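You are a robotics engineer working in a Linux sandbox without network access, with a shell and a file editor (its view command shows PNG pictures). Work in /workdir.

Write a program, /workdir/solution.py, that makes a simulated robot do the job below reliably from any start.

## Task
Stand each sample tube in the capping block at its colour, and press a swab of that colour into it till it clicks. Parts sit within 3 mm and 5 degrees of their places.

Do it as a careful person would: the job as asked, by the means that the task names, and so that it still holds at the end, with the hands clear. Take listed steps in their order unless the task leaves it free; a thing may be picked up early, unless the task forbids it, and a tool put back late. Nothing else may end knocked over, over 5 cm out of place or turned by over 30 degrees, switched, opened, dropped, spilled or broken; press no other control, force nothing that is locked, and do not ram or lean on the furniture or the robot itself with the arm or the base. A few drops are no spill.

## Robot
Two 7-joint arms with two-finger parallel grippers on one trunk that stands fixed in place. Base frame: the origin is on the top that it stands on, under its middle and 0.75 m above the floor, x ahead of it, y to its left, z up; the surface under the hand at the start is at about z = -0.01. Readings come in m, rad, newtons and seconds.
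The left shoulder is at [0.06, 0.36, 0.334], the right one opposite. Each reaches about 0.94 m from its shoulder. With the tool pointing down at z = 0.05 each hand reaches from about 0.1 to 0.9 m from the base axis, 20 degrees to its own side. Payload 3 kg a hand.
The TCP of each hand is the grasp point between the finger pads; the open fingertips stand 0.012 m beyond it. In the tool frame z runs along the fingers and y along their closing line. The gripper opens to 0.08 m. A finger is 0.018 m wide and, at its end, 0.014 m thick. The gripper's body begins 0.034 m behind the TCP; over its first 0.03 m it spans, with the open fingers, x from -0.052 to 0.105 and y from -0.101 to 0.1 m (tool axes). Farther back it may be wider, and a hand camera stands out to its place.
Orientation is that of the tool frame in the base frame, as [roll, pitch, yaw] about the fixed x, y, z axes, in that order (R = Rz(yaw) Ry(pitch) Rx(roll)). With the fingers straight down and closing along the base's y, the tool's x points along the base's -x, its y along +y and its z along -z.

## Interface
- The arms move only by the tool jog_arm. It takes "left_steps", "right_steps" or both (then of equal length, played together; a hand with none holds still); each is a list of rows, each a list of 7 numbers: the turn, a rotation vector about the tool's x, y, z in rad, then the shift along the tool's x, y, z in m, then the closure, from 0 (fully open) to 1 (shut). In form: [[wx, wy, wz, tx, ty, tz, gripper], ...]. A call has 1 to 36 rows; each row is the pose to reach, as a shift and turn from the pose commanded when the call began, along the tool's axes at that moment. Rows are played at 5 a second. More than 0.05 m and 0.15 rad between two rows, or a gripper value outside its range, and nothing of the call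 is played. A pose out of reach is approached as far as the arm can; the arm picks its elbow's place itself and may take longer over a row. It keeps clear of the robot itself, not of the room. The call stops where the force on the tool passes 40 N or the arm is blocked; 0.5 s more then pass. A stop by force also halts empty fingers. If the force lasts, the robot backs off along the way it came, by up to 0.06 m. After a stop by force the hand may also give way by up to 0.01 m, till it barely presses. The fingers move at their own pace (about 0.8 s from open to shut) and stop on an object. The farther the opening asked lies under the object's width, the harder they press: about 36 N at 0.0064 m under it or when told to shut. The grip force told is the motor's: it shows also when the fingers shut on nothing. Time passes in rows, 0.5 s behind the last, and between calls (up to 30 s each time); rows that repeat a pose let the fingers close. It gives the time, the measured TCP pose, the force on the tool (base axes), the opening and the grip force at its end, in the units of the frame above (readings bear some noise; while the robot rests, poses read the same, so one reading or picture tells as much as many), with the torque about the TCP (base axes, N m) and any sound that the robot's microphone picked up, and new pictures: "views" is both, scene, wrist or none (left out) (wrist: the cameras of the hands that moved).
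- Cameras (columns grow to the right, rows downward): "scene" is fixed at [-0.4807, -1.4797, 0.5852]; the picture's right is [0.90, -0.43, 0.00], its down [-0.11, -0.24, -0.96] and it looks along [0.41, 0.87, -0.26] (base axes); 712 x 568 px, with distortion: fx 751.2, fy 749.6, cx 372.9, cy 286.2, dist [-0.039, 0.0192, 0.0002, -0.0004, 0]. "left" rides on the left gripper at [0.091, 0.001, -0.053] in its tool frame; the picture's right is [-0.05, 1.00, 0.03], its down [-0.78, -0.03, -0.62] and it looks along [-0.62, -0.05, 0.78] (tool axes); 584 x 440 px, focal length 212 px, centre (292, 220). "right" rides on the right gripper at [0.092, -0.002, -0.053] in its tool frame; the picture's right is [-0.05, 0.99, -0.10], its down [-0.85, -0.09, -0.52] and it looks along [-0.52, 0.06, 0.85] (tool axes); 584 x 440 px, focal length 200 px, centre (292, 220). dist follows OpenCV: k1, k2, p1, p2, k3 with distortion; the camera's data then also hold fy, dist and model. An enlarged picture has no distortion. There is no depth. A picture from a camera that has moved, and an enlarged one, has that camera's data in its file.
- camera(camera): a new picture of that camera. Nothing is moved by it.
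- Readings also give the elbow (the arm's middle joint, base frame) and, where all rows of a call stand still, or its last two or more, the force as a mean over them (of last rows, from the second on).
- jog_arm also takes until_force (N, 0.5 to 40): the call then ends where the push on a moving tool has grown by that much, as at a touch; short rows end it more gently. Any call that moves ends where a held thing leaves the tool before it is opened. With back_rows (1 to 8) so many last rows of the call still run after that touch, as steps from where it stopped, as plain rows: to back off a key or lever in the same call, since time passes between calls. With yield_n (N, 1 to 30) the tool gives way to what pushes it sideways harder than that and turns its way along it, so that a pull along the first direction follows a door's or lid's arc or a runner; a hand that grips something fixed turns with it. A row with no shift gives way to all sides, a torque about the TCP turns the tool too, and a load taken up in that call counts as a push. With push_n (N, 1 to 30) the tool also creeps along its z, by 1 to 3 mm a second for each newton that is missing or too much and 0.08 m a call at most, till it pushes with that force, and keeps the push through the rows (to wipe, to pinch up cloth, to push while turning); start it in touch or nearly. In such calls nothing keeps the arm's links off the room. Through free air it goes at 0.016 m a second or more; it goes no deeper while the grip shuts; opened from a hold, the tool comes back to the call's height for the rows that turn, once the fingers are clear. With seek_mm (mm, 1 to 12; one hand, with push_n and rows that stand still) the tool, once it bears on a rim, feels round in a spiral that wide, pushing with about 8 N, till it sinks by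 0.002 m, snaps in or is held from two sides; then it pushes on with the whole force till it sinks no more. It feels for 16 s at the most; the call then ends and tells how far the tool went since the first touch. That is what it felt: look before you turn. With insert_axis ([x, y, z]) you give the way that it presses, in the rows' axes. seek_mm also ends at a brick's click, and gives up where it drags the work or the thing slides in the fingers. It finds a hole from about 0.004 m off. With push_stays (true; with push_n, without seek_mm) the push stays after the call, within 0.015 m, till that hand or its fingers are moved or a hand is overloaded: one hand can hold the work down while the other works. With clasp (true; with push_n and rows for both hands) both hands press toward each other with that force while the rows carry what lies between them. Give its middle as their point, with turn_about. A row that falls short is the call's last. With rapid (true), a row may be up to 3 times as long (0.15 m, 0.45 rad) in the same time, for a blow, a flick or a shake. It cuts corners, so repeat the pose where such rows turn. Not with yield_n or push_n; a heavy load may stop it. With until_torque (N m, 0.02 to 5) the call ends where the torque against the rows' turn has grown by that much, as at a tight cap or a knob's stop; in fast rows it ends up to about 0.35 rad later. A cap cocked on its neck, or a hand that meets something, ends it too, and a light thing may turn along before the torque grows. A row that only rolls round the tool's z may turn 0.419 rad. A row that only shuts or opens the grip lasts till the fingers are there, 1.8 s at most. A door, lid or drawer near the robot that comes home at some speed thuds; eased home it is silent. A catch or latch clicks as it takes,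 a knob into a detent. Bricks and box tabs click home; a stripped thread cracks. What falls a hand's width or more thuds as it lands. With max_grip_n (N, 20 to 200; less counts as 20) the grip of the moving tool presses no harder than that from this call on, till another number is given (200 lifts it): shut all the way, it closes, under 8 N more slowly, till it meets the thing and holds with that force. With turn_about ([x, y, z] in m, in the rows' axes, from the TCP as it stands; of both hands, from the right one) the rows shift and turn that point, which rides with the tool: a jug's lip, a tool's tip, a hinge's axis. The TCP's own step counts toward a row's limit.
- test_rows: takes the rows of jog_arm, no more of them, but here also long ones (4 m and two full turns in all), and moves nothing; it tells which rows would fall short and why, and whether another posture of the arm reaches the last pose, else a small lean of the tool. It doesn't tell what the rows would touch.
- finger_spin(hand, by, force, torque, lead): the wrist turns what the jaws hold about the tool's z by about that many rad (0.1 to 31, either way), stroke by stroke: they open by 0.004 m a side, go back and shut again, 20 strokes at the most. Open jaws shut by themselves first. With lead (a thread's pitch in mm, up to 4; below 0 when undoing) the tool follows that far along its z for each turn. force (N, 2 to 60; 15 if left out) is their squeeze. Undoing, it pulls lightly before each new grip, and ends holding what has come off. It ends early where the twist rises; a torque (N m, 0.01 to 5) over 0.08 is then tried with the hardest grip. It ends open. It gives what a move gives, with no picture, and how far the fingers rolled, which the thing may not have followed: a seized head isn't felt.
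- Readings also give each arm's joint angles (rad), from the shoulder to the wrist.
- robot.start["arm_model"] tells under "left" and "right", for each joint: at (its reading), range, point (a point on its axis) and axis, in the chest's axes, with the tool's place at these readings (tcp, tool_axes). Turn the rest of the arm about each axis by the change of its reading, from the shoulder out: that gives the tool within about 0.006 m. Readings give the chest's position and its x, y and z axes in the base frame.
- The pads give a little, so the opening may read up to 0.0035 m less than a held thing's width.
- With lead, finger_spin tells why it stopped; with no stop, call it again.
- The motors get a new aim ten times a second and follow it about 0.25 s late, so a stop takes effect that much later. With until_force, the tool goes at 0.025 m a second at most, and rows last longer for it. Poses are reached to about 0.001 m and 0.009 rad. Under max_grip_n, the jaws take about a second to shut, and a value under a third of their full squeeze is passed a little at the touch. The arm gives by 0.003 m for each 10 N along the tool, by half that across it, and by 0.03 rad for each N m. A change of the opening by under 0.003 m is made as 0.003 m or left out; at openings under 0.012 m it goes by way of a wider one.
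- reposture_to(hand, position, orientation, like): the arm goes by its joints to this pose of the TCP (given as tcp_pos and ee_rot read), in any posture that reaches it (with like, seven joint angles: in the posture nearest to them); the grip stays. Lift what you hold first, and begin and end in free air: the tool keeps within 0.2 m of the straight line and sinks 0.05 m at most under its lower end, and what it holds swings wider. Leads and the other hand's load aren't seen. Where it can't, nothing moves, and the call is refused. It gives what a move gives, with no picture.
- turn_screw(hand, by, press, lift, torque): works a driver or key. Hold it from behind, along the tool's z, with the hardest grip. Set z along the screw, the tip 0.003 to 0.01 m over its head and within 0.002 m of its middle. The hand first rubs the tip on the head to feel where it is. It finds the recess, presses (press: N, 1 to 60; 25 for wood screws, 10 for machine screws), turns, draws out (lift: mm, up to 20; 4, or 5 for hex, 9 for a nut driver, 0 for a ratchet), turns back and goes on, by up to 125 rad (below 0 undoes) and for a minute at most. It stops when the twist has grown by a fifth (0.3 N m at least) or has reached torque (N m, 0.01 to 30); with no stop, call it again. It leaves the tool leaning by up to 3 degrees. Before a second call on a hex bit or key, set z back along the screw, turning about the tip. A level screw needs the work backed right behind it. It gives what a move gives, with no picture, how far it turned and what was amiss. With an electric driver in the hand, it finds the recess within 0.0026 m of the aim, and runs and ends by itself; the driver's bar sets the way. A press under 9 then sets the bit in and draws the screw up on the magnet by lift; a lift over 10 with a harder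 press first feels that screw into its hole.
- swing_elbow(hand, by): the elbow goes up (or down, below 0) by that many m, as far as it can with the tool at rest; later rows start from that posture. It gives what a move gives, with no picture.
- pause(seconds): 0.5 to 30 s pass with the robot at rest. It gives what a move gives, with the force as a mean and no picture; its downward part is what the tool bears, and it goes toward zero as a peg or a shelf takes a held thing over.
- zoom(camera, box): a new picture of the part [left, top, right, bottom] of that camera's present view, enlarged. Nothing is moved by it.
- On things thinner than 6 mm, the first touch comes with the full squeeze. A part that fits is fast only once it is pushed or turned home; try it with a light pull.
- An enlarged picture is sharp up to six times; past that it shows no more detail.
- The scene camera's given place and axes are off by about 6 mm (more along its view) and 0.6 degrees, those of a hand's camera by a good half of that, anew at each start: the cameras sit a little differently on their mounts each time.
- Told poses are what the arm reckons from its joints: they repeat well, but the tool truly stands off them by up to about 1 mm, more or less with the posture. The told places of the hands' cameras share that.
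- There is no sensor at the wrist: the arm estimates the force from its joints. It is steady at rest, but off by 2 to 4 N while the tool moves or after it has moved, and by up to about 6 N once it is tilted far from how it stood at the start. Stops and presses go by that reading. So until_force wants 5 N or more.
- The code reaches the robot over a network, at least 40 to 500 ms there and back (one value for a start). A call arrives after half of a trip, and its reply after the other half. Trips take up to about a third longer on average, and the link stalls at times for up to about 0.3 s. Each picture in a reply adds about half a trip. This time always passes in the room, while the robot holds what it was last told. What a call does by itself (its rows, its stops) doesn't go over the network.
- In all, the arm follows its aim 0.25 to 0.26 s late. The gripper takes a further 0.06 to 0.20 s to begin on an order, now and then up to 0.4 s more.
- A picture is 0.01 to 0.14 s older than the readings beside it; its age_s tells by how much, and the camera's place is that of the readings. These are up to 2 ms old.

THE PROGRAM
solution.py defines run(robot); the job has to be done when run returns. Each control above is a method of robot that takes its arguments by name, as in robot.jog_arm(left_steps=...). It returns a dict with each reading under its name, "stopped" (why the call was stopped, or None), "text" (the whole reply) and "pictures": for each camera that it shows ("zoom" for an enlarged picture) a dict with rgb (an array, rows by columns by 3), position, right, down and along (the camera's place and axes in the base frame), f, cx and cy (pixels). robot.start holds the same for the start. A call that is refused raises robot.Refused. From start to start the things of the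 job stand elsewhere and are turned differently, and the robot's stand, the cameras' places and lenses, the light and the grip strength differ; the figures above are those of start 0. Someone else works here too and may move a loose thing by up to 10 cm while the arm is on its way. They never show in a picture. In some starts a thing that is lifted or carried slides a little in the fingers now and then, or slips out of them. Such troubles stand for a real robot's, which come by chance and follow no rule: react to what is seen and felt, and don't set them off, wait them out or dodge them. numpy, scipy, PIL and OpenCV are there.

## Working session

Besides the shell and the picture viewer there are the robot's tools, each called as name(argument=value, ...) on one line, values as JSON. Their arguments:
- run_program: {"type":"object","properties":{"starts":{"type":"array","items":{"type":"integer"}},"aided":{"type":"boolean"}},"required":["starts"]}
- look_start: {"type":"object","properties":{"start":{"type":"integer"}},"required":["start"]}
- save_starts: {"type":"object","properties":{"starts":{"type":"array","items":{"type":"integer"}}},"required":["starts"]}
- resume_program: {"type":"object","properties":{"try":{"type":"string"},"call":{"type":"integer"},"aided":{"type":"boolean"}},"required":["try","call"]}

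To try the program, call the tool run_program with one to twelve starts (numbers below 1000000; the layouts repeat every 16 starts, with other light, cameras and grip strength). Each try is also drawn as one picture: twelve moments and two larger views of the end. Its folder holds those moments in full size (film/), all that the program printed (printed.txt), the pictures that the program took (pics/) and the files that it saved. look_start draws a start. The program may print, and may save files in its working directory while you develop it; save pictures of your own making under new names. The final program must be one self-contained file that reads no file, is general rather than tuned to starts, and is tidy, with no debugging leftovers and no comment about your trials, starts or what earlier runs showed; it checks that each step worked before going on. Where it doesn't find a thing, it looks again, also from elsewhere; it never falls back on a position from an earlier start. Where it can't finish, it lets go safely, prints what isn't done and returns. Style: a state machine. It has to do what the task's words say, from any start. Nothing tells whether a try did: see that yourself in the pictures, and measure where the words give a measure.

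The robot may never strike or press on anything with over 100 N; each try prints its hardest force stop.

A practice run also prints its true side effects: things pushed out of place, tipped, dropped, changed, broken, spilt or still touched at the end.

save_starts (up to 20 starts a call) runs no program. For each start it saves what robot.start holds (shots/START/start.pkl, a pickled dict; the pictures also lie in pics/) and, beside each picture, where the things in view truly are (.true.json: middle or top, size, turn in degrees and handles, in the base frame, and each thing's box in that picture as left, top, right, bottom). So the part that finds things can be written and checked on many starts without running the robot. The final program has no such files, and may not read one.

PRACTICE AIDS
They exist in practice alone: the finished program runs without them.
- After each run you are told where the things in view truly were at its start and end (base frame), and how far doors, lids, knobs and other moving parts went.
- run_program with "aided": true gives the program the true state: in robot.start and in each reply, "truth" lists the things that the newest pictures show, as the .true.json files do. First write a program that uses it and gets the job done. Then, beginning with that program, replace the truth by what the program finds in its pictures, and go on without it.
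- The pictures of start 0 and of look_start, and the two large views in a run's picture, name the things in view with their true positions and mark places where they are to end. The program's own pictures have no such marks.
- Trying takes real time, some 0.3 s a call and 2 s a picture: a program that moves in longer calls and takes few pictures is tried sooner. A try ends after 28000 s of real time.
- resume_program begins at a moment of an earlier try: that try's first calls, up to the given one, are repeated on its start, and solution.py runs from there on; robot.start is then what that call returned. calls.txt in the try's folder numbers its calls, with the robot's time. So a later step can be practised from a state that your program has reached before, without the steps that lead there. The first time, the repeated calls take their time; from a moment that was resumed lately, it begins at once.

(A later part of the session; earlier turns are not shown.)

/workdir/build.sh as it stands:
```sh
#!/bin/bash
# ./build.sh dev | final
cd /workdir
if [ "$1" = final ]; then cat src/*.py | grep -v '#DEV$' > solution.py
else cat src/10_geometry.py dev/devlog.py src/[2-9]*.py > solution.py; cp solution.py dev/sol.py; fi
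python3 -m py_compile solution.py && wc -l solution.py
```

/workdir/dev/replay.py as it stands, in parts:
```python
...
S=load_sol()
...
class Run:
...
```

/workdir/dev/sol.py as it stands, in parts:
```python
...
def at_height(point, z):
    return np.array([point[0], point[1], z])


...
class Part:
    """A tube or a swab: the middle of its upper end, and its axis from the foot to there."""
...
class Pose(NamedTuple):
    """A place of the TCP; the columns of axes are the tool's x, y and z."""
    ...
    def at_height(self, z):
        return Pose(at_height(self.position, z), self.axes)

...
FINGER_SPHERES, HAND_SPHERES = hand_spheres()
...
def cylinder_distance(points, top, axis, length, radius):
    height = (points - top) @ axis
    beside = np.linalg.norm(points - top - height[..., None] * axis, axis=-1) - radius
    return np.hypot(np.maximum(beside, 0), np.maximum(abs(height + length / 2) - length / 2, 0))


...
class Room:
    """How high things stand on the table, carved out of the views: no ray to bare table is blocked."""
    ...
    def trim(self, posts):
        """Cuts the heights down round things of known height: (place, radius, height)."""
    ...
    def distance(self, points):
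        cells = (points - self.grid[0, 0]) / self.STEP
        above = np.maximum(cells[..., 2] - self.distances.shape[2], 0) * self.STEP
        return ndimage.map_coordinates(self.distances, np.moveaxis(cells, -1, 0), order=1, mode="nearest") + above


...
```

```bash
cd /workdir && n=$(grep -n "SETBACK APPROACH stopped" runs/019_start33/log.txt | cut -d: -f1); sed -n "$((n-22)),$((n+6))p" runs/019_start33/log.txt | cut -c1-260; ls runs/019_start33 runs/019_start33/film
```

```text
cand green swab [ 0.2185 -0.      0.1221] 0.59 [ 0.2204 -0.0021  0.1221] 0.21
cand green swab [0.322  0.2985 0.1221] 0.52 [0.3209 0.2975 0.1221] 0.19
  peak [0.355  0.26   0.0041] 8.64
  stray (0, 0, 1) green swab [ 0.3444  0.2696 -0.0079] [-0.5979  0.4686 -0.6503] 0.82
  stray (1, 1, 0) green swab [0.3483 0.2673 0.0042] [-0.7539  0.657   0.0013] 0.37
  stray (1, 1, 1) green swab [0.3481 0.2682 0.0029] [-0.7837  0.619   0.0525] 0.37
  peak [0.34   0.275  0.0321] 2.93
  stray (0, 0, 1) green swab [ 0.3444  0.2696 -0.0079] [-0.5978  0.4685 -0.6506] 0.82
  stray (1, 1, 0) green swab [0.3418 0.2725 0.004 ] [-0.757   0.6533  0.0066] 0.99
  stray (1, 1, 1) green swab [0.3482 0.2683 0.0027] [-0.7791  0.6253  0.045 ] 0.37
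loose blue swab [0.229  0.3585 0.1222] [-0. -0.  1.] ERR [0.  0.5 0.2] tilt 0.0/0
loose green swab [0.2267 0.4022 0.1221] [ 0.0001 -0.0001  1.    ] ERR [-0.3  0.2  0.1] tilt 0.0/0
loose red swab [0.2787 0.4043 0.1222] [0.0002 0.     1.    ] ERR [-0.3  0.3  0.2] tilt 0.0/0
loose green swab [0.3418 0.2725 0.004 ] [-0.757   0.6533  0.0066] ERR [-0.6  0.6 -0.4] tilt 89.6/90
STATE CHOOSE 177.4
option right green swab 2 30.61 [ 0.689   1.1351  0.0118  1.2945 -0.5236] [0.5292 1.2618 0.1142 0.6581 1.0406]
  # 633 jog_arm left 968.8 [0.2414, 0.121, 0.7492] q [-0.045, -0.492, 0.476, 1.29, 0.286, 2.276, -0.353] F [0.0, 0.2, -0.8] w 0.0299 0.1 {} []
  # 634 swing_elbow left 970.0 [0.2413, 0.1211, 0.7492] q [0.209, -0.443, 0.374, 1.299, 0.199, 2.25, -0.244] F [0.5, 0.1, -0.9] w 0.0299 0.0 {'hand': 'left', 'by': 0.1} [('left hand out of reach, approached as far as the arm can', 'row 1')]
  drift 0.066
  # 635 reposture_to left 971.9 [0.2418, 0.1214, 0.7503] q [0.887, -0.386, 0.019, 1.3, 0.005, 2.227, -0.012] F [-1.3, -0.3, -0.3] w 0.0299 0.2 {'hand': 'left', 'position': [0.24153375067867972, 0.12108203475948759, 0.75], 'orientation': [3.141592653589793, 0.0
STATE APPROACH 177.9
  # 637 jog_arm right 979.4 [0.3512, 0.265, 0.0833] q [1.098, 0.888, 0.204, 1.379, -0.684, 1.206, -0.829] F [-0.7, 1.8, 2.9] w 0.0299 0.2 {} [('stops so far', '1, the hardest at 58 N'), ('stopped in row 34 (right hand)', 'the force on the tool passed its limit
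SETBACK APPROACH stopped in row 34 (right hand): the force on the tool passed its limit at 58 N (the readings are from after the stop); the commanded pose is now the measured one
STATE RECOVER 177.9
  # 638 jog_arm right 980.8 [0.3506, 0.2652, 0.1792] q [1.089, 0.742, 0.23, 1.384, -0.646, 1.332, -0.895] F [-0.3, 2.6, -0.2] w 0.0299 0.1 {} [('stops so far', '1, the hardest at 58 N')]
STATE SURVEY 177.9
  # 640 jog_arm right 988.3 [0.2856, -0.1594, 0.751] q [0.482, -0.38, 0.14, 1.286, 0.059, 2.236, -0.07] F [-0.2, 0.6, -0.1] w 0.0299 0.1 {} [('stops so far', '1, the hardest at 58 N')]
  # 641 reposture_to right 989.5 [0.2853, -0.1621, 0.7503] q [0.7, -0.384, 0.014, 1.299, 0.002, 2.229, -0.005] F [-0.2, 0.6, -0.2] w 0.0299 0.1 {'hand': 'right', 'position': [0.2851469990698584, -0.16162195633172718, 0.75], 'orientation': [-3.141592653589793, 
  # 643 jog_arm left 994.8 [0.279, 0.4317, 0.3603] q [0.298, -0.841, -0.492, 2.604, -0.222, 1.756, 0.354] F [0.4, 0.2, -0.8] w 0.0299 0.2 {} [('stops so far', '1, the hardest at 58 N')]
runs/019_start33:
calls.txt
film
film.png
log.pkl
log.txt
pics
printed.txt
solution.py

runs/019_start33/film:
00_0s.png
01_36s.png
02_89s.png
03_141s.png
04_204s.png
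05_320s.png
06_455s.png
07_709s.png
08_832s.png
09_1016s.png
10_1260s.png
11_1401s.png
```

```bash
cd /workdir && grep -n "SETBACK\|red tube" runs/019_start37/log.txt | cut -c1-200 | head -70
```

```text
96:cand red tube [0.5395 0.294  0.1019] 1.91 [0.5401 0.2944 0.1001] 0.88
98:cand red tube [0.4885 0.339  0.1019] 1.34 [0.4887 0.3393 0.1   ] 0.83
115:loose red tube [0.5401 0.2944 0.1001] [ 0.0012 -0.0005  1.    ] ERR [ 0.1  0.4 -0.9] tilt 0.1/0
117:loose red tube [0.4887 0.3393 0.1   ] [0.0008 0.0003 1.    ] ERR [ 0.6  0.3 -1. ] tilt 0.0/0
127:option left red tube 0 0.23 [ 0.4844 -0.1363  0.0791 -0.2127 -0.1396] [ 0.3163 -0.2139  0.0809 -0.1352 -0.1384]
134:approach red tube [ 0.0012 -0.0004  0.0003] ERR [ 0.8  0.1 -0.6] tilt 0.7/0
144:SETBACK CARRY test drop
180:cand red tube [0.4885 0.339  0.1019] 1.33 [0.4889 0.3395 0.0993] 0.85
184:cand red tube [0.553  0.306  0.1019] 1.03 [0.553  0.3066 0.1013] 0.32
199:  stray (0, 0, 1) red tube [0.5473 0.2994 0.1007] [0.0575 0.0143 0.9982] 0.48
200:  stray (1, 1, 0) red tube [0.5794 0.3303 0.0621] [0.7314 0.6819 0.0004] 0.11
201:  stray (1, 1, 1) red tube [0.5544 0.3076 0.0994] [0.1757 0.148  0.9733] 0.86
203:loose red tube [0.4889 0.3395 0.0993] [ 0.0006 -0.0002  1.    ] ERR [ 0.9  0.6 -1.7] tilt 0.0/0
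213:loose red tube [0.5544 0.3076 0.0994] [0.1757 0.148  0.9733] ERR [-0.3  0.2 -0.2] tilt 13.3/13
215:option left red tube 0 0.31 [ 0.4292 -0.0481  0.0783 -0.4755 -0.1396] [ 0.3163 -0.2139  0.0809 -0.4842 -0.139 ]
222:approach red tube [ 0.0011 -0.0014  0.0003] ERR [ 1.3 -0.5 -1.4] tilt 0.9/0
297:SETBACK CARRY test drop
339:cand red tube [0.553  0.306  0.1019] 1.0 [0.5528 0.3062 0.1022] 0.31
340:cand red tube [0.37   0.2925 0.1019] 0.99 [0.3698 0.2928 0.1016] 0.76
353:  stray (0, 0, 1) red tube [0.5544 0.3074 0.0996] [0.1759 0.1499 0.9729] 0.87
354:  stray (1, 1, 0) red tube [0.5567 0.3098 0.0779] [ 0.7321  0.6812 -0.0014] 0.2
355:  stray (1, 1, 1) red tube [0.5543 0.3069 0.098 ] [0.171  0.1442 0.9747] 0.86
365:loose red tube [0.5544 0.3074 0.0996] [0.1759 0.1499 0.9729] ERR [-0.4 -0.1 -0.1] tilt 13.4/13
443:option left red tube 3 1.39 [ 0.4937 -0.1135  0.0791  0.8194  0.    ] [ 0.2747 -0.5981  0.0809 -2.1944  0.2332]
448:approach red tube [0.0006 0.0004 0.0002] ERR [-0.1 -0.   0.2] tilt 13.8/13
459:SETBACK CARRY test drop
498:cand red tube [0.37   0.2925 0.1019] 0.82 [0.3697 0.2929 0.1016] 0.71
507:  stray (0, 0, 1) red tube [0.3118 0.2059 0.1313] [-0.0012 -0.0077  1.    ] 0.83
508:  stray (1, 1, 0) red tube [0.2746 0.1669 0.077 ] [-0.6835 -0.7299  0.001 ] 0.18
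509:  stray (1, 1, 1) red tube [0.3118 0.2059 0.1313] [-0.0011 -0.0078  1.    ] 0.83
573:cand red tube [0.37   0.2925 0.1019] 2.66 [0.3695 0.293  0.1015] 0.74
576:cand red tube [0.5545 0.045  0.1019] 0.78 [0.5573 0.0478 0.1018] 0.17
577:cand red tube [0.589  0.0795 0.1019] 0.66 [0.5917 0.0804 0.1022] 0.19
580:cand red tube [0.2965 0.195  0.1019] 0.59 [0.296  0.1955 0.102 ] 0.5
581:cand red tube [0.5935 0.0645 0.1019] 0.58 [0.5897 0.0616 0.1018] 0.25
583:cand red tube [0.271  0.2265 0.1019] 0.52 [0.2719 0.2276 0.1011] 0.31
651:SETBACK CARRY test drop
689:cand red tube [0.37   0.2925 0.1019] 0.73 [0.3695 0.2928 0.1013] 0.71
734:SETBACK THREAD_SWAB the red swab has turned in the fingers
753:SETBACK CHECK the red swab is not in its place
792:cand red tube [0.37   0.2925 0.1019] 0.8 [0.3694 0.2929 0.1011] 0.73
821:SETBACK APPROACH the red swab is not where it was
861:cand red tube [0.37   0.2925 0.1019] 0.86 [0.3695 0.2928 0.1016] 0.71
1000:SETBACK CARRY test drop
1040:cand red tube [0.3685 0.294  0.1019] 0.52 [0.3683 0.2935 0.1018] 0.77
1074:SETBACK THREAD_SWAB the green swab met something on its way down
1166:SETBACK CARRY test drop
1209:cand red tube [0.3685 0.294  0.1019] 0.53 [0.3682 0.2933 0.1013] 0.81
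1336:SETBACK THREAD_SWAB the red swab met something on its way down
1351:SETBACK THREAD_SWAB the red swab met something on its way down
1368:SETBACK THREAD_SWAB the red swab met something on its way down
1424:cand red tube [0.3685 0.2925 0.1019] 0.51 [0.3682 0.2934 0.1014] 0.81
1461:SETBACK THREAD_SWAB the red swab met something on its way down
1478:SETBACK THREAD_SWAB the red swab met something on its way down
1495:SETBACK THREAD_SWAB the red swab met something on its way down
1551:cand red tube [0.3685 0.2925 0.1019] 0.7 [0.3683 0.2933 0.1012] 0.77
1585:SETBACK THREAD_SWAB the red swab met something on its way down
1600:SETBACK THREAD_SWAB the red swab met something on its way down
1615:SETBACK THREAD_SWAB the red swab met something on its way down
1675:cand red tube [0.3685 0.294  0.1019] 0.77 [0.3682 0.2935 0.101 ] 0.76
1714:SETBACK THREAD_SWAB the red tube is not to be seen in the block
1731:SETBACK THREAD_SWAB the red tube is not to be seen in the block
1747:SETBACK THREAD_SWAB the red tube is not to be seen in the block
```

```bash
cd /workdir && sed -n 505,520p runs/019_start37/log.txt | cut -c1-160; sed -n 565,610p runs/019_start37/log.txt | cut -c1-160; echo; sed -n 712,756p runs/019_start37/log.txt | cut -c1-200
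```

```text
cand red swab [0.325  0.2205 0.1229] 0.98 [0.3251 0.2209 0.1228] 0.24
  peak [0.31   0.205  0.0749] 2.36
  stray (0, 0, 1) red tube [0.3118 0.2059 0.1313] [-0.0012 -0.0077  1.    ] 0.83
  stray (1, 1, 0) red tube [0.2746 0.1669 0.077 ] [-0.6835 -0.7299  0.001 ] 0.18
  stray (1, 1, 1) red tube [0.3118 0.2059 0.1313] [-0.0011 -0.0078  1.    ] 0.83
  peak [0.555  0.065  0.0679] 1.38
  stray (0, 0, 1) green tube [0.5662 0.0502 0.083 ] [-0.0842 -0.1279  0.9882] 0.23
  stray (1, 1, 0) green tube [0.5034 0.0355 0.0691] [-0.8944 -0.4471  0.0112] 0.36
  stray (1, 1, 1) green tube [0.5669 0.0443 0.0927] [ 0.5814 -0.7362  0.3463] 0.21
  peak [0.515  0.03   0.0539] 1.03
  stray (0, 0, 1) green tube [0.5154 0.0264 0.0948] [ 0.0385 -0.0228  0.999 ] 0.2
  stray (1, 1, 0) green tube [0.5017 0.0638 0.0616] [-0.3867  0.9222  0.0046] 0.17
  stray (1, 1, 1) green tube [0.512  0.0244 0.1022] [-0.0382 -0.19    0.981 ] 0.23
  peak [ 0.395  -0.065   0.0469] 0.93
  stray (0, 0, 1) green tube [ 0.4019 -0.0686  0.0614] [ 0.0443 -0.0365  0.9984] 0.14
  stray (1, 1, 0) green tube [ 0.4526 -0.0618  0.0481] [ 0.9878  0.1555 -0.0002] 0.17
  # 371 jog_arm right 582.9 [0.1027, -0.1691, 0.3583] q [0.998, -0.902, 0.286, 2.691, 0.124, 1.773, -0.239] F [0.4, 0.3, 2.1] w 0.0299 0.0 {} []
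  # 372 swing_elbow right 583.9 [0.1028, -0.1689, 0.3582] q [1.124, -0.878, 0.187, 2.693, 0.079, 1.765, -0.155] F [0.8, 0.3, 2.0] w 0.0299 0.1 {'hand': 'right',
  drift 0.059
  # 373 zoom {'camera': 'right', 'box': [0, 0, 584, 440]}
  # 374 zoom {'camera': 'right', 'box': [135, 292, 251, 380]}
  # 375 zoom {'camera': 'right', 'box': [173, 352, 289, 440]}
cand blue tube [0.2605 0.1755 0.1019] 2.99 [0.2601 0.1761 0.1004] 0.85
cand blue tube [0.3415 0.264  0.1019] 2.68 [0.3415 0.2643 0.1013] 0.65
cand red tube [0.37   0.2925 0.1019] 2.66 [0.3695 0.293  0.1015] 0.74
cand green tube [0.3145 0.2355 0.1019] 1.63 [0.3148 0.2353 0.1012] 0.64
cand green tube [0.4975 0.288  0.1019] 1.17 [0.4968 0.2881 0.1012] 0.82
cand red tube [0.5545 0.045  0.1019] 0.78 [0.5573 0.0478 0.1018] 0.17
cand red tube [0.589  0.0795 0.1019] 0.66 [0.5917 0.0804 0.1022] 0.19
cand green tube [0.5215 0.0255 0.1019] 0.65 [0.521  0.0259 0.1019] 0.21
cand green tube [0.5725 0.054  0.1019] 0.64 [0.5741 0.0578 0.1018] 0.21
cand red tube [0.2965 0.195  0.1019] 0.59 [0.296  0.1955 0.102 ] 0.5
cand red tube [0.5935 0.0645 0.1019] 0.58 [0.5897 0.0616 0.1018] 0.25
cand green tube [ 0.286  -0.027   0.1019] 0.54 [ 0.2886 -0.0281  0.102 ] 0.15
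cand red tube [0.271  0.2265 0.1019] 0.52 [0.2719 0.2276 0.1011] 0.31
cand green swab [0.307  0.0165 0.1229] 6.86 [0.3058 0.0163 0.1226] 0.98
cand blue swab [ 0.2695 -0.009   0.1229] 6.48 [ 0.2692 -0.0083  0.1223] 0.99
cand red swab [0.277  0.06   0.1229] 6.02 [0.277  0.0594 0.1224] 0.98
cand red swab [0.2035 0.0105 0.1229] 5.93 [0.2039 0.0107 0.1225] 0.98
cand blue swab [0.241  0.036  0.1229] 5.29 [0.2405 0.0351 0.1225] 0.97
cand green swab [ 0.2335 -0.033   0.1229] 4.97 [ 0.2328 -0.0325  0.1225] 0.97
cand red swab [0.325  0.2175 0.1229] 1.45 [0.3251 0.2161 0.1229] 0.34
cand blue swab [0.2365 0.117  0.1229] 0.64 [0.2365 0.1142 0.1228] 0.17
cand red swab [0.3145 0.1905 0.1229] 0.51 [0.3129 0.1896 0.1219] 0.31
loose green tube [0.4968 0.2881 0.1012] [ 0.0007 -0.0009  1.    ] ERR [-0.2  0.1  0.2] tilt 0.1/0
loose green swab [0.3058 0.0163 0.1226] [ 0.0001 -0.      1.    ] ERR [-0.2  0.3  0.6] tilt 0.0/0
loose blue swab [ 0.2692 -0.0083  0.1223] [-0.     -0.0001  1.    ] ERR [ 0.2 -0.3  0.3] tilt 0.0/0
loose red swab [0.277  0.0594 0.1224] [-0.0002 -0.      1.    ] ERR [ 0.  -0.6  0.4] tilt 0.0/0
loose red swab [0.2039 0.0107 0.1225] [0.0001 0.     1.    ] ERR [-0.1 -0.3  0.5] tilt 0.0/0
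loose blue swab [0.2405 0.0351 0.1225] [0.0001 0.     1.    ] ERR [-0.5  0.1  0.5] tilt 0.0/0
loose green swab [ 0.2328 -0.0325  0.1225] [0.0002 0.     1.    ] ERR [-0.2  0.5  0.5] tilt 0.0/0
STATE CHOOSE 147.6
option left green tube 5 1.29 [ 0.4425 -0.1636  0.0802 -0.8836 -0.2793] [ 0.274  -0.8908  0.0809 -0.8546 -0.2786]
  # 377 jog_arm right 605.6 [0.3013, -0.1817, 0.7501] q [0.742, -0.389, -0.059, 1.304, -0.026, 2.224, 0.031] F [0.6, 0.5, 2.3] w 0.0299 0.1 {} []
STATE APPROACH 149.1
  # 379 jog_arm left 611.9 [0.4974, 0.2896, 0.1256] q [-0.084, 0.166, 0.29, 2.445, -0.372, 0.764, -0.538] F [1.0, 0.4, -1.6] w 0.0304 0.0 {} []
  # 380 zoom {'camera': 'left', 'box': [227, 204, 343, 292]}
  upright 0.79
approach green tube [ 0.0004 -0.0006  0.0001] ERR [ 0.1 -0.2  0.3] tilt 0.4/0
STATE GRASP 149.2
  # 381 jog_arm left 613.0 [0.497, 0.2878, 0.1258] q [-0.082, 0.164, 0.293, 2.447, -0.374, 0.764, -0.541] F [1.5, 1.4, -2.2] w 0.0304 0.0 {} []
  # 382 jog_arm left 615.8 [0.4977, 0.287, 0.0807] q [-0.108, 0.291, 0.302, 2.429, -0.485, 0.681, -0.447] F [1.2, 0.3, -1.8] w 0.0304 0.1 {'until_force': 7.0} [

  # 447 swing_elbow left 713.8 [0.451, 0.215, 0.051] q [0.161, 0.431, 0.157, 2.281, 0.021, 0.949, 0.138] F [1.1, 1.5, -2.4] w 0.0297 0.1 {'hand': 'left', 'by': 0.1} [('left hand out of reach, approach
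  drift 0.018
  # 448 zoom {'camera': 'left', 'box': [232, 213, 348, 301]}
  upright 0.89
approach red swab [ 0.0002 -0.0005  0.0001] ERR [-0.1 -0.   1.7] tilt 90.4/90
STATE GRASP 168.5
  # 449 jog_arm left 715.0 [0.4514, 0.2157, 0.0505] q [0.166, 0.436, 0.155, 2.274, 0.005, 0.96, 0.141] F [0.6, 0.8, -2.5] w 0.0297 0.2 {} []
  # 450 jog_arm left 717.2 [0.4509, 0.215, 0.0131] q [0.175, 0.532, 0.145, 2.251, -0.009, 0.887, 0.148] F [0.8, 1.8, -1.1] w 0.0297 0.0 {'until_force': 7.0} []
  # 451 jog_arm left 718.5 [0.4509, 0.215, 0.0132] q [0.175, 0.532, 0.145, 2.251, -0.009, 0.887, 0.148] F [0.8, 1.8, -0.9] w 0.0166 43.9 {} []
STATE CARRY 168.5
  # 452 jog_arm left 720.5 [0.4509, 0.2145, 0.0418] q [0.169, 0.459, 0.154, 2.269, 0.003, 0.942, 0.145] F [1.0, 0.9, -2.4] w 0.0166 43.5 {} []
  # 453 jog_arm left 726.8 [0.4187, 0.2774, 0.2647] q [0.532, -0.616, -0.534, 2.899, 0.639, 0.627, -1.719] F [1.3, -0.4, 2.2] w 0.0166 44.1 {} []
  # 454 swing_elbow left 728.2 [0.4184, 0.2775, 0.2649] q [0.131, -0.534, -0.115, 2.866, 0.923, 0.785, -1.913] F [1.7, 0.0, 0.9] w 0.0166 44.1 {'hand': 'left', 'by': 0.1} [('left hand out of reach, ap
  drift 0.033
  # 455 jog_arm left 730.0 [0.3692, 0.3007, 0.2654] q [0.122, -0.466, -0.449, 2.843, 0.867, 1.239, -2.342] F [2.2, 0.7, 0.1] w 0.0166 44.4 {} []
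  # 456 swing_elbow left 731.3 [0.3693, 0.3006, 0.2653] q [-0.12, -0.428, -0.206, 2.831, 0.939, 1.321, -2.402] F [2.1, -0.1, -0.2] w 0.0166 44.0 {'hand': 'left', 'by': 0.1} [('left hand out of reach, 
  drift 0.031
STATE THREAD_SWAB 168.6
  # 457 zoom {'camera': 'left', 'box': [72, 0, 512, 331]}
  held share 0.74
  stick 0.78 4 149
held [-9.6185 -0.3263  7.6154] [-0.9998  0.     -0.0219] change [ 4.9232 -0.3263  6.9735] 28.68 ERR [-0.  24.5 -0.5] tilt 28.5/0
SETBACK THREAD_SWAB the red swab has turned in the fingers
STATE RECOVER 168.7
STATE CARRY 169.3
  # 459 jog_arm left 736.2 [0.4737, 0.2177, 0.2641] q [-0.229, -0.44, 0.703, 2.789, 0.96, 0.288, -0.801] F [0.5, 0.1, -0.2] w 0.0166 43.9 {} []
  # 460 swing_elbow left 737.3 [0.4736, 0.2174, 0.2642] q [-0.119, -0.41, 0.586, 2.805, 0.855, 0.246, -0.73] F [1.1, -0.1, 0.6] w 0.0166 44.0 {'hand': 'left', 'by': 0.1} [('left hand out of reach, app
  drift 0.068
  # 461 jog_arm left 740.7 [0.435, 0.1698, 0.2655] q [-0.627, -0.572, 1.056, 2.529, 0.609, 1.031, 0.702] F [1.7, 1.2, -1.1] w 0.0166 44.5 {} []
  # 462 swing_elbow left 742.3 [0.4348, 0.17, 0.2653] q [-0.056, -0.328, 0.515, 2.56, 0.232, 0.899, 0.988] F [0.6, 0.7, -0.9] w 0.0166 44.3 {'hand': 'left', 'by': 0.1} [('left hand out of reach, appro
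  drift 0.052
STATE SET_DOWN 169.3
  # 463 jog_arm left 752.7 [0.4346, 0.1692, 0.0227] q [0.096, 0.403, 0.274, 2.588, -0.408, 0.199, 1.456] F [0.5, 0.0, 2.7] w 0.0166 44.0 {'until_force': 7.0} []
  # 464 jog_arm left 754.9 [0.4342, 0.1691, 0.0126] q [0.136, 0.435, 0.23, 2.578, -0.435, 0.175, 1.478] F [1.5, 1.8, 3.4] w 0.0166 44.1 {'until_force': 7.0} []
STATE RELEASE 169.3
  # 465 jog_arm left 756.6 [0.4338, 0.1691, 0.0125] q [0.138, 0.433, 0.229, 2.578, -0.436, 0.175, 1.48] F [0.1, 0.9, -0.2] w 0.0297 0.0 {} []
  # 466 jog_arm left 757.4 [0.4345, 0.1701, 0.0335] q [0.079, 0.365, 0.297, 2.602, -0.384, 0.222, 1.436] F [1.2, 0.8, -1.3] w 0.0297 0.0 {} []
STATE CHECK 169.3
  # 467 zoom {'camera': 'left', 'box': [226, 205, 343, 293]}
  upright 0.87
check [0.0044 0.0048 0.0003] [0.7614 0.6481 0.0175] ERR [-0.3 -0.5  0.3] tilt 89.0/90
SETBACK CHECK the red swab is not in its place
STATE RECOVER 169.6
  # 468 jog_arm left 759.7 [0.4339, 0.1696, 0.1805] q [-0.08, -0.127, 0.562, 2.642, 0.157, 0.625, 1.051] F [-0.1, -0.3, -1.9] w 0.0297 0.0 {} []
STATE SURVEY 169.6
```

```bash
cd /workdir && n=$(grep -n "SETBACK THREAD_SWAB the green swab has turned" runs/019_start33/log.txt | cut -d: -f1); sed -n "$((n-28)),$((n+22))p" runs/019_start33/log.txt | cut -c1-200; cat dev/resume.py
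```

```text
loose red swab [0.2786 0.4042 0.1224] [ 0. -0.  1.] ERR [-0.4  0.2  0.4] tilt 0.0/0
loose green swab [0.3668 0.2509 0.0046] [ 0.7528 -0.6583 -0.0045] ERR [-58.6  51.1   0.8] tilt 90.3/90
STATE CHOOSE 192.4
option left green swab 2 45.34 [ 0.3144 -0.3277  0.0125 -0.3909 -0.5236] [ 0.2696 -0.9199  0.1141 -3.0944  1.0517]
  # 680 jog_arm right 1036.5 [0.2866, -0.1642, 0.7483] q [0.651, -0.393, 0.033, 1.314, 0.017, 2.22, -0.026] F [0.6, 2.4, -0.6] w 0.0299 0.0 {} [('stops so far', '1, the hardest at 58 N')]
STATE APPROACH 192.9
  # 682 jog_arm left 1043.2 [0.3589, 0.2601, 0.0494] q [-0.138, 0.281, 0.482, 2.62, -0.424, 0.826, 0.017] F [0.1, 0.6, -1.6] w 0.0299 0.0 {} [('stops so far', '1, the hardest at 58 N')]
  # 683 zoom {'camera': 'left', 'box': [243, 241, 360, 329]}
  upright 0.69
approach green swab [ 0.0002 -0.0002 -0.0002] ERR [-58.1  51.   -3.3] tilt 86.2/90
STATE GRASP 193.2
  # 684 jog_arm left 1044.4 [0.3581, 0.2589, 0.049] q [-0.136, 0.281, 0.482, 2.62, -0.422, 0.824, 0.021] F [0.3, 1.0, -1.1] w 0.0299 0.0 {} [('stops so far', '1, the hardest at 58 N')]
  # 685 jog_arm left 1046.6 [0.3584, 0.2589, 0.0119] q [-0.094, 0.412, 0.414, 2.581, -0.531, 0.757, 0.103] F [0.6, 1.1, -0.6] w 0.0299 0.0 {'until_force': 7.0} [('stops so far', '1, the hardest at 58 
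  # 686 jog_arm left 1048.0 [0.3584, 0.2589, 0.0116] q [-0.094, 0.414, 0.414, 2.581, -0.531, 0.757, 0.105] F [0.6, 0.9, -0.6] w 0.0168 32.7 {} [('stops so far', '1, the hardest at 58 N')]
STATE CARRY 193.2
  # 687 jog_arm left 1050.0 [0.3579, 0.2587, 0.0398] q [-0.122, 0.314, 0.463, 2.611, -0.449, 0.806, 0.042] F [-0.2, 1.0, -2.5] w 0.0168 32.9 {} [('stops so far', '1, the hardest at 58 N')]
  # 688 jog_arm left 1056.3 [0.2451, 0.2307, 0.2643] q [-0.01, -1.171, 0.501, 3.033, 0.639, 1.389, -2.29] F [0.8, -0.9, -0.2] w 0.0168 32.6 {} [('stops so far', '1, the hardest at 58 N')]
  # 689 swing_elbow left 1057.2 [0.2452, 0.2307, 0.2643] q [-0.01, -1.171, 0.501, 3.033, 0.639, 1.388, -2.29] F [0.8, -0.9, -0.4] w 0.0168 32.5 {'hand': 'left', 'by': 0.1} [('left hand out of reach, a
  drift 0.149
  # 690 jog_arm left 1061.9 [0.2276, 0.1567, 0.2648] q [0.236, -0.204, 0.557, 2.478, 0.154, 1.735, -3.128] F [0.8, 2.5, -2.7] w 0.0168 33.1 {} [('stops so far', '1, the hardest at 58 N')]
  # 691 jog_arm left 1063.5 [0.2234, 0.1447, 0.2652] q [0.284, -0.099, 0.611, 2.405, 0.052, 1.799, -3.166] F [0.6, 1.3, -3.6] w 0.0168 33.2 {} [('stops so far', '1, the hardest at 58 N')]
STATE THREAD_SWAB 193.2
  # 692 zoom {'camera': 'left', 'box': [68, 30, 522, 372]}
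  held share 0.83
  stick 0.64 27 329
  # 693 zoom {'camera': 'left', 'box': [5, 0, 584, 436]}
  stick 0.94 15 212
held [5.7764 0.0584 6.6127] [-0.9594 -0.      0.2821] change [19.6863  0.0584  6.3227] 50.22 ERR [ 32.  -38.9 -77.5] tilt 50.2/176
SETBACK THREAD_SWAB the green swab has turned in the fingers
STATE RECOVER 193.5
STATE CARRY 194.3
  # 695 jog_arm left 1069.2 [0.2679, 0.0678, 0.2659] q [0.138, -0.424, 0.576, 2.609, 0.7, 1.285, -2.45] F [-0.2, -0.6, 1.0] w 0.0168 32.9 {} [('stops so far', '1, the hardest at 58 N')]
  # 696 swing_elbow left 1070.3 [0.2675, 0.0681, 0.2658] q [0.284, -0.394, 0.436, 2.618, 0.654, 1.248, -2.41] F [0.4, -1.0, 0.9] w 0.0168 32.6 {'hand': 'left', 'by': 0.1} [('left hand out of reach, ap
  drift 0.053
  # 697 jog_arm left 1072.5 [0.3312, -0.0304, 0.2643] q [0.202, -0.209, 0.688, 2.464, 0.567, 0.815, -1.592] F [-1.3, 0.2, -0.4] w 0.0168 32.9 {} [('stops so far', '1, the hardest at 58 N')]
STATE SET_DOWN 194.3
  # 698 jog_arm left 1082.8 [0.3318, -0.0295, 0.0221] q [0.377, 0.529, 0.513, 2.487, 0.255, 0.098, -1.525] F [-0.4, -1.8, 0.9] w 0.0168 32.6 {'until_force': 7.0} [('stops so far', '1, the hardest at 5
  # 699 jog_arm left 1084.1 [0.3317, -0.0296, 0.02] q [0.379, 0.534, 0.511, 2.485, 0.253, 0.096, -1.524] F [-1.1, -1.5, 0.5] w 0.0168 33.3 {'until_force': 7.0} [('stops so far', '1, the hardest at 58 
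STATE RELEASE 194.3
  # 700 jog_arm left 1085.3 [0.3318, -0.0296, 0.0199] q [0.379, 0.534, 0.511, 2.485, 0.253, 0.096, -1.524] F [-0.8, -1.4, 0.8] w 0.0299 0.3 {} [('stops so far', '1, the hardest at 58 N')]
  # 701 jog_arm left 1086.1 [0.331, -0.0289, 0.0344] q [0.358, 0.49, 0.536, 2.503, 0.26, 0.124, -1.518] F [-0.4, -0.5, -1.4] w 0.0299 0.1 {} [('stops so far', '1, the hardest at 58 N')]
STATE CHECK 194.3
  # 702 zoom {'camera': 'left', 'box': [239, 202, 371, 302]}
  upright 0.26
SETBACK CHECK the green swab is not in its place
STATE RECOVER 194.5
  # 703 jog_arm left 1088.3 [0.3314, -0.03, 0.1807] q [0.145, 0.014, 0.782, 2.529, 0.508, 0.543, -1.593] F [0.9, -0.3, -0.6] w 0.0299 0.0 {} [('stops so far', '1, the hardest at 58 N')]
STATE SURVEY 194.5
  # 705 jog_arm left 1096.2 [0.2808, 0.431, 0.361] q [-0.754, -0.78, 0.363, 2.602, 0.154, 1.733, -0.244] F [0.4, -0.4, -0.3] w 0.0299 0.0 {} [('stops so far', '1, the hardest at 58 N')]
  # 706 swing_elbow left 1097.3 [0.2808, 0.4308, 0.3609] q [-0.651, -0.757, 0.281, 2.606, 0.117, 1.723, -0.187] F [0.4, 0.0, -0.4] w 0.0299 0.1 {'hand': 'left', 'by': 0.1} [('left hand out of reach, a
  drift 0.075
"""resume.py RUN CALL [STATE]: builds solution.py that goes on from the snapshot at that call"""
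import sys,pickle,base64,zlib,subprocess
subprocess.run(['/workdir/build.sh','dev'])
L=pickle.load(open(f'/workdir/runs/{sys.argv[1]}/log.pkl','rb')); ex=L['extra']
d=dict([s for s in ex['snaps'] if s['n']<=int(sys.argv[2])][-1]); d['room']=ex['rooms'][d['nroom']-1].tolist() if d['nroom'] else None
if len(sys.argv)>3: d['state']=sys.argv[3]
print('call',d['n'],d['state'])
s=open('/workdir/solution.py').read().replace('RESUME = None','RESUME = '+repr(base64.b64encode(zlib.compress(pickle.dumps(d)))))
open('/workdir/solution.py','w').write(s)
```

```bash
cd /workdir && cat > /tmp/d2.py <<'E'
import sys; sys.path.insert(0,'/workdir/dev')
from replay import *
K=dict(tube=S.TUBE,swab=S.SWAB); un=lambda p: S.Part(K[p[0]],p[1],np.array(p[2]),np.array(p[3]))
r=Run('019_start33'); sn=[s for s in r.L['extra']['snaps'] if s['n']<=637 and s['state']=='APPROACH'][-1]
t=sn['transfer']; pick=S.Pose(*map(np.array,t[5])); print(pick.heading,pick.lean)
for z in (0.05,0.06,0.07):
    P=pick.at_height(z)
    pts=P.position+S.HAND_SPHERES[:,:3]@P.axes.T
    # holder box
    c=np.array([0.255,0.359,0.046]); a=np.radians(93); R=np.array([[np.cos(a),np.sin(a),0],[-np.sin(a),np.cos(a),0],[0,0,1]])
    T=[x for x in r.L['start']['truth'] if 'swab holder' in x['name']][0]; size=np.array(T['size'])
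    d=np.linalg.norm(np.maximum(abs((pts-c)@R.T)-size/2,0),axis=1)-S.HAND_SPHERES[:,3]
    print(z,size,d.min(),S.HAND_SPHERES[d.argmin()],pts[d.argmin()])
    for p in [un(x) for x in sn['loose']]+[un(x[2]) for x in sn['seated']]:
        d=S.cylinder_distance(pts,p.top,p.axis,p.kind.length,0.009)-S.HAND_SPHERES[:,3]
        if d.min()<0.03: print('  ',p,p.top,d.min(),S.HAND_SPHERES[d.argmin()])
H=r.L['extra']['rooms'][sn['nroom']-1]
np.set_printoptions(linewidth=250); print((H[38:56,114:136]*100).round().astype(int))
E
python3 /tmp/d2.py; grep -n "# 637" runs/019_start33/log.txt; grep "^ *637" runs/019_start33/calls.txt | cut -c1-600
```

```text
2.429600771585828 -0.5235987755982988
0.05 [0.14  0.11  0.102] -0.012 [-0.042 -0.008 -0.055  0.012] [0.3078 0.3125 0.0766]
   red tube [0.218  0.2318 0.1012] 0.022177610206220708 [ 0.     0.08  -0.09   0.024]
   red swab [0.2185 0.2315 0.1263] 0.013161972614676588 [ 0.     0.08  -0.09   0.024]
   blue swab [0.2195 0.1917 0.1263] 0.028521397425905717 [ 0.     0.08  -0.09   0.024]
0.06 [0.14  0.11  0.102] -0.012 [-0.042 -0.008 -0.055  0.012] [0.3078 0.3125 0.0866]
   red tube [0.218  0.2318 0.1012] 0.02667360578777561 [ 0.     0.08  -0.06   0.024]
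   red swab [0.2185 0.2315 0.1263] 0.014918254100166117 [ 0.     0.08  -0.09   0.024]
   blue swab [0.2195 0.1917 0.1263] 0.02976858855931698 [ 0.     0.08  -0.09   0.024]
0.07 [0.14  0.11  0.102] -0.012 [-0.042 -0.008 -0.055  0.012] [0.3078 0.3125 0.0966]
   red tube [0.218  0.2318 0.1012] 0.029699192399987126 [ 0.     0.08  -0.06   0.024]
   red swab [0.2185 0.2315 0.1263] 0.018991264178915293 [ 0.     0.08  -0.09   0.024]
[[ 0  0  0  0  0  0  0  0  0  0  0  0  0  0  0  0  0  0  0  0  0  0]
 [ 0  0  0  0  0  0  0  0  0  0  0  0  0  0  0  0  0  0  0  0  0  0]
 [ 0  0  0  0  0  0  0  0  0  0  0  0  0  2  2  2  2  2  2  0  0  0]
 [ 4  4  0  0  0  2  2  2  2  2  2  2  2  2  2  2  2  2  2  0  0  0]
 [ 4  4  0  0  0 10 10  2  2  2  2  2  2  2  2  2  2  2 10  0  0  0]
 [ 4  4  0  0  0 10 10 10 10 10 10 10  2 10 10 10 10 10 10  0  0  0]
 [ 0  0  0  0  0 10 10 10 10 10 10 10 10 10 10 10 10 10 10  0  0  0]
 [ 0  0  0  0  0 10 10 10 10 10 10 10 10 10 10 10 10 10 10  0  0  0]
 [ 0  0  0  0  0 10 10 10 10 10 10 10 10 10 10 10 10 10 10  0  0  0]
 [ 0  0  0  0  0 10 10 10 10 10 10 10 10 10 10 10 10 10 10  0  0  0]
 [ 0  0  0  0  0 10 10 10 10 10 10 10 10 10 10 10 10 10 10  0  0  0]
 [ 0  0  0  0  0  0  8  8  8 10 10 10 10 10 10 10 10 10 10  0  0  0]
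 [ 0  0  0  0  0  0  6  6  6  8  8  8  7  5  5  5  4  3  2  0  0  0]
 [ 0  0  0  0  0  0  3  3  3  3  3  3  3  3  2  2  1  0  0  0  0  0]
 [ 0  0  0  0  0  0  0  0  0  0  0  0  0  0  0  0  0  0  0  0  0  0]
 [ 0  0  0  0  0  0  0  0  0  0  0  0  0  0  0  0  0  0  0  0  0  0]
 [ 0  0  0  0  0  0  0  0  0  0  0  0  0  0  0  0  0  0  0  0  0  0]
 [ 0  0  0  0  0  0  0  0  0  0  0  0  0  0  0  0  0  0  0  0  0  0]]
1023:  # 637 jog_arm right 979.4 [0.3512, 0.265, 0.0833] q [1.098, 0.888, 0.204, 1.379, -0.684, 1.206, -0.829] F [-0.7, 1.8, 2.9] w 0.0299 0.2 {} [('stops so far', '1, the hardest at 58 N'), ('stopped in row 34 (right hand)', 'the force on the tool passed its limit at 58 N (the readings are from after the stop); the commanded pose is now the measured one')]
637 979.4 s jog_arm
```

```bash
cd /workdir && cat > dev/t_gap.py <<'E'
"""room gaps of the chosen transfers"""
import sys,glob; sys.path.insert(0,'/workdir/dev')
from replay import *
K=dict(tube=S.TUBE,swab=S.SWAB); un=lambda p: S.Part(K[p[0]],p[1],np.array(p[2]),np.array(p[3]))
for name in sys.argv[1:]:
  for d in sorted(glob.glob(f'/workdir/runs/{name}*')):
    r=Run(d.split('/')[-1]); out=[]; rooms={}
    for sn in r.L['extra']['snaps']:
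        if sn['state']!='APPROACH': continue
        b=r.block
        if sn['nroom'] not in rooms:
            room=S.Room([],b); room.heights=r.L['extra']['rooms'][sn['nroom']-1].copy(); room.trim([]); rooms[sn['nroom']]=room
        room=rooms[sn['nroom']]; t=sn['transfer']; g=[]
        for P in (S.Pose(*map(np.array,t[5])),S.Pose(*map(np.array,t[6]))):
            pts=P.position+S.HAND_SPHERES[:,:3]@P.axes.T
            g.append((room.distance(pts)-S.HAND_SPHERES[:,3]).min())
        out.append((un(t[1]).fallen,round(min(g)*1e3)))
    print(d[-11:],'normal min',min(g for f,g in out if not f),'fallen',[g for f,g in out if f])
E
python3 dev/t_gap.py 015 016 017 018 019
```

```text
/015_start0 normal min 44 fallen []
/015_start1 normal min 23 fallen []
/015_start2 normal min 19 fallen []
/015_start4 normal min 32 fallen []
/015_start5 normal min 26 fallen []
/015_start7 normal min 49 fallen []
/015_start8 normal min 41 fallen []
/015_start9 normal min 18 fallen []
016_start10 normal min 35 fallen []
016_start12 normal min 43 fallen []
016_start13 normal min 20 fallen []
016_start14 normal min 29 fallen []
016_start15 normal min 37 fallen []
016_start19 normal min 38 fallen []
016_start22 normal min 30 fallen []
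016_start27 normal min 29 fallen []
/017_start0 normal min 47 fallen [-16]
017_start12 normal min 46 fallen [13]
/017_start2 normal min 74 fallen [15]
/017_start3 normal min 45 fallen []
/017_start5 normal min 25 fallen [35, 23]
/017_start7 normal min 50 fallen []
018_start33 normal min 19 fallen [-24]
018_start34 normal min 47 fallen [24, 34, 17]
018_start35 normal min 31 fallen [18, 18]
018_start36 normal min 27 fallen [10]
018_start37 normal min 26 fallen [23, 23, 44, 9]
018_start38 normal min 19 fallen []
019_start33 normal min 19 fallen [33, 13, -25, -41, 22]
019_start37 normal min 27 fallen [11, 22, -8, -7, 23]
019_start39 normal min 46 fallen []
019_start40 normal min 34 fallen []
019_start41 normal min 17 fallen []
019_start42 normal min 22 fallen []
```

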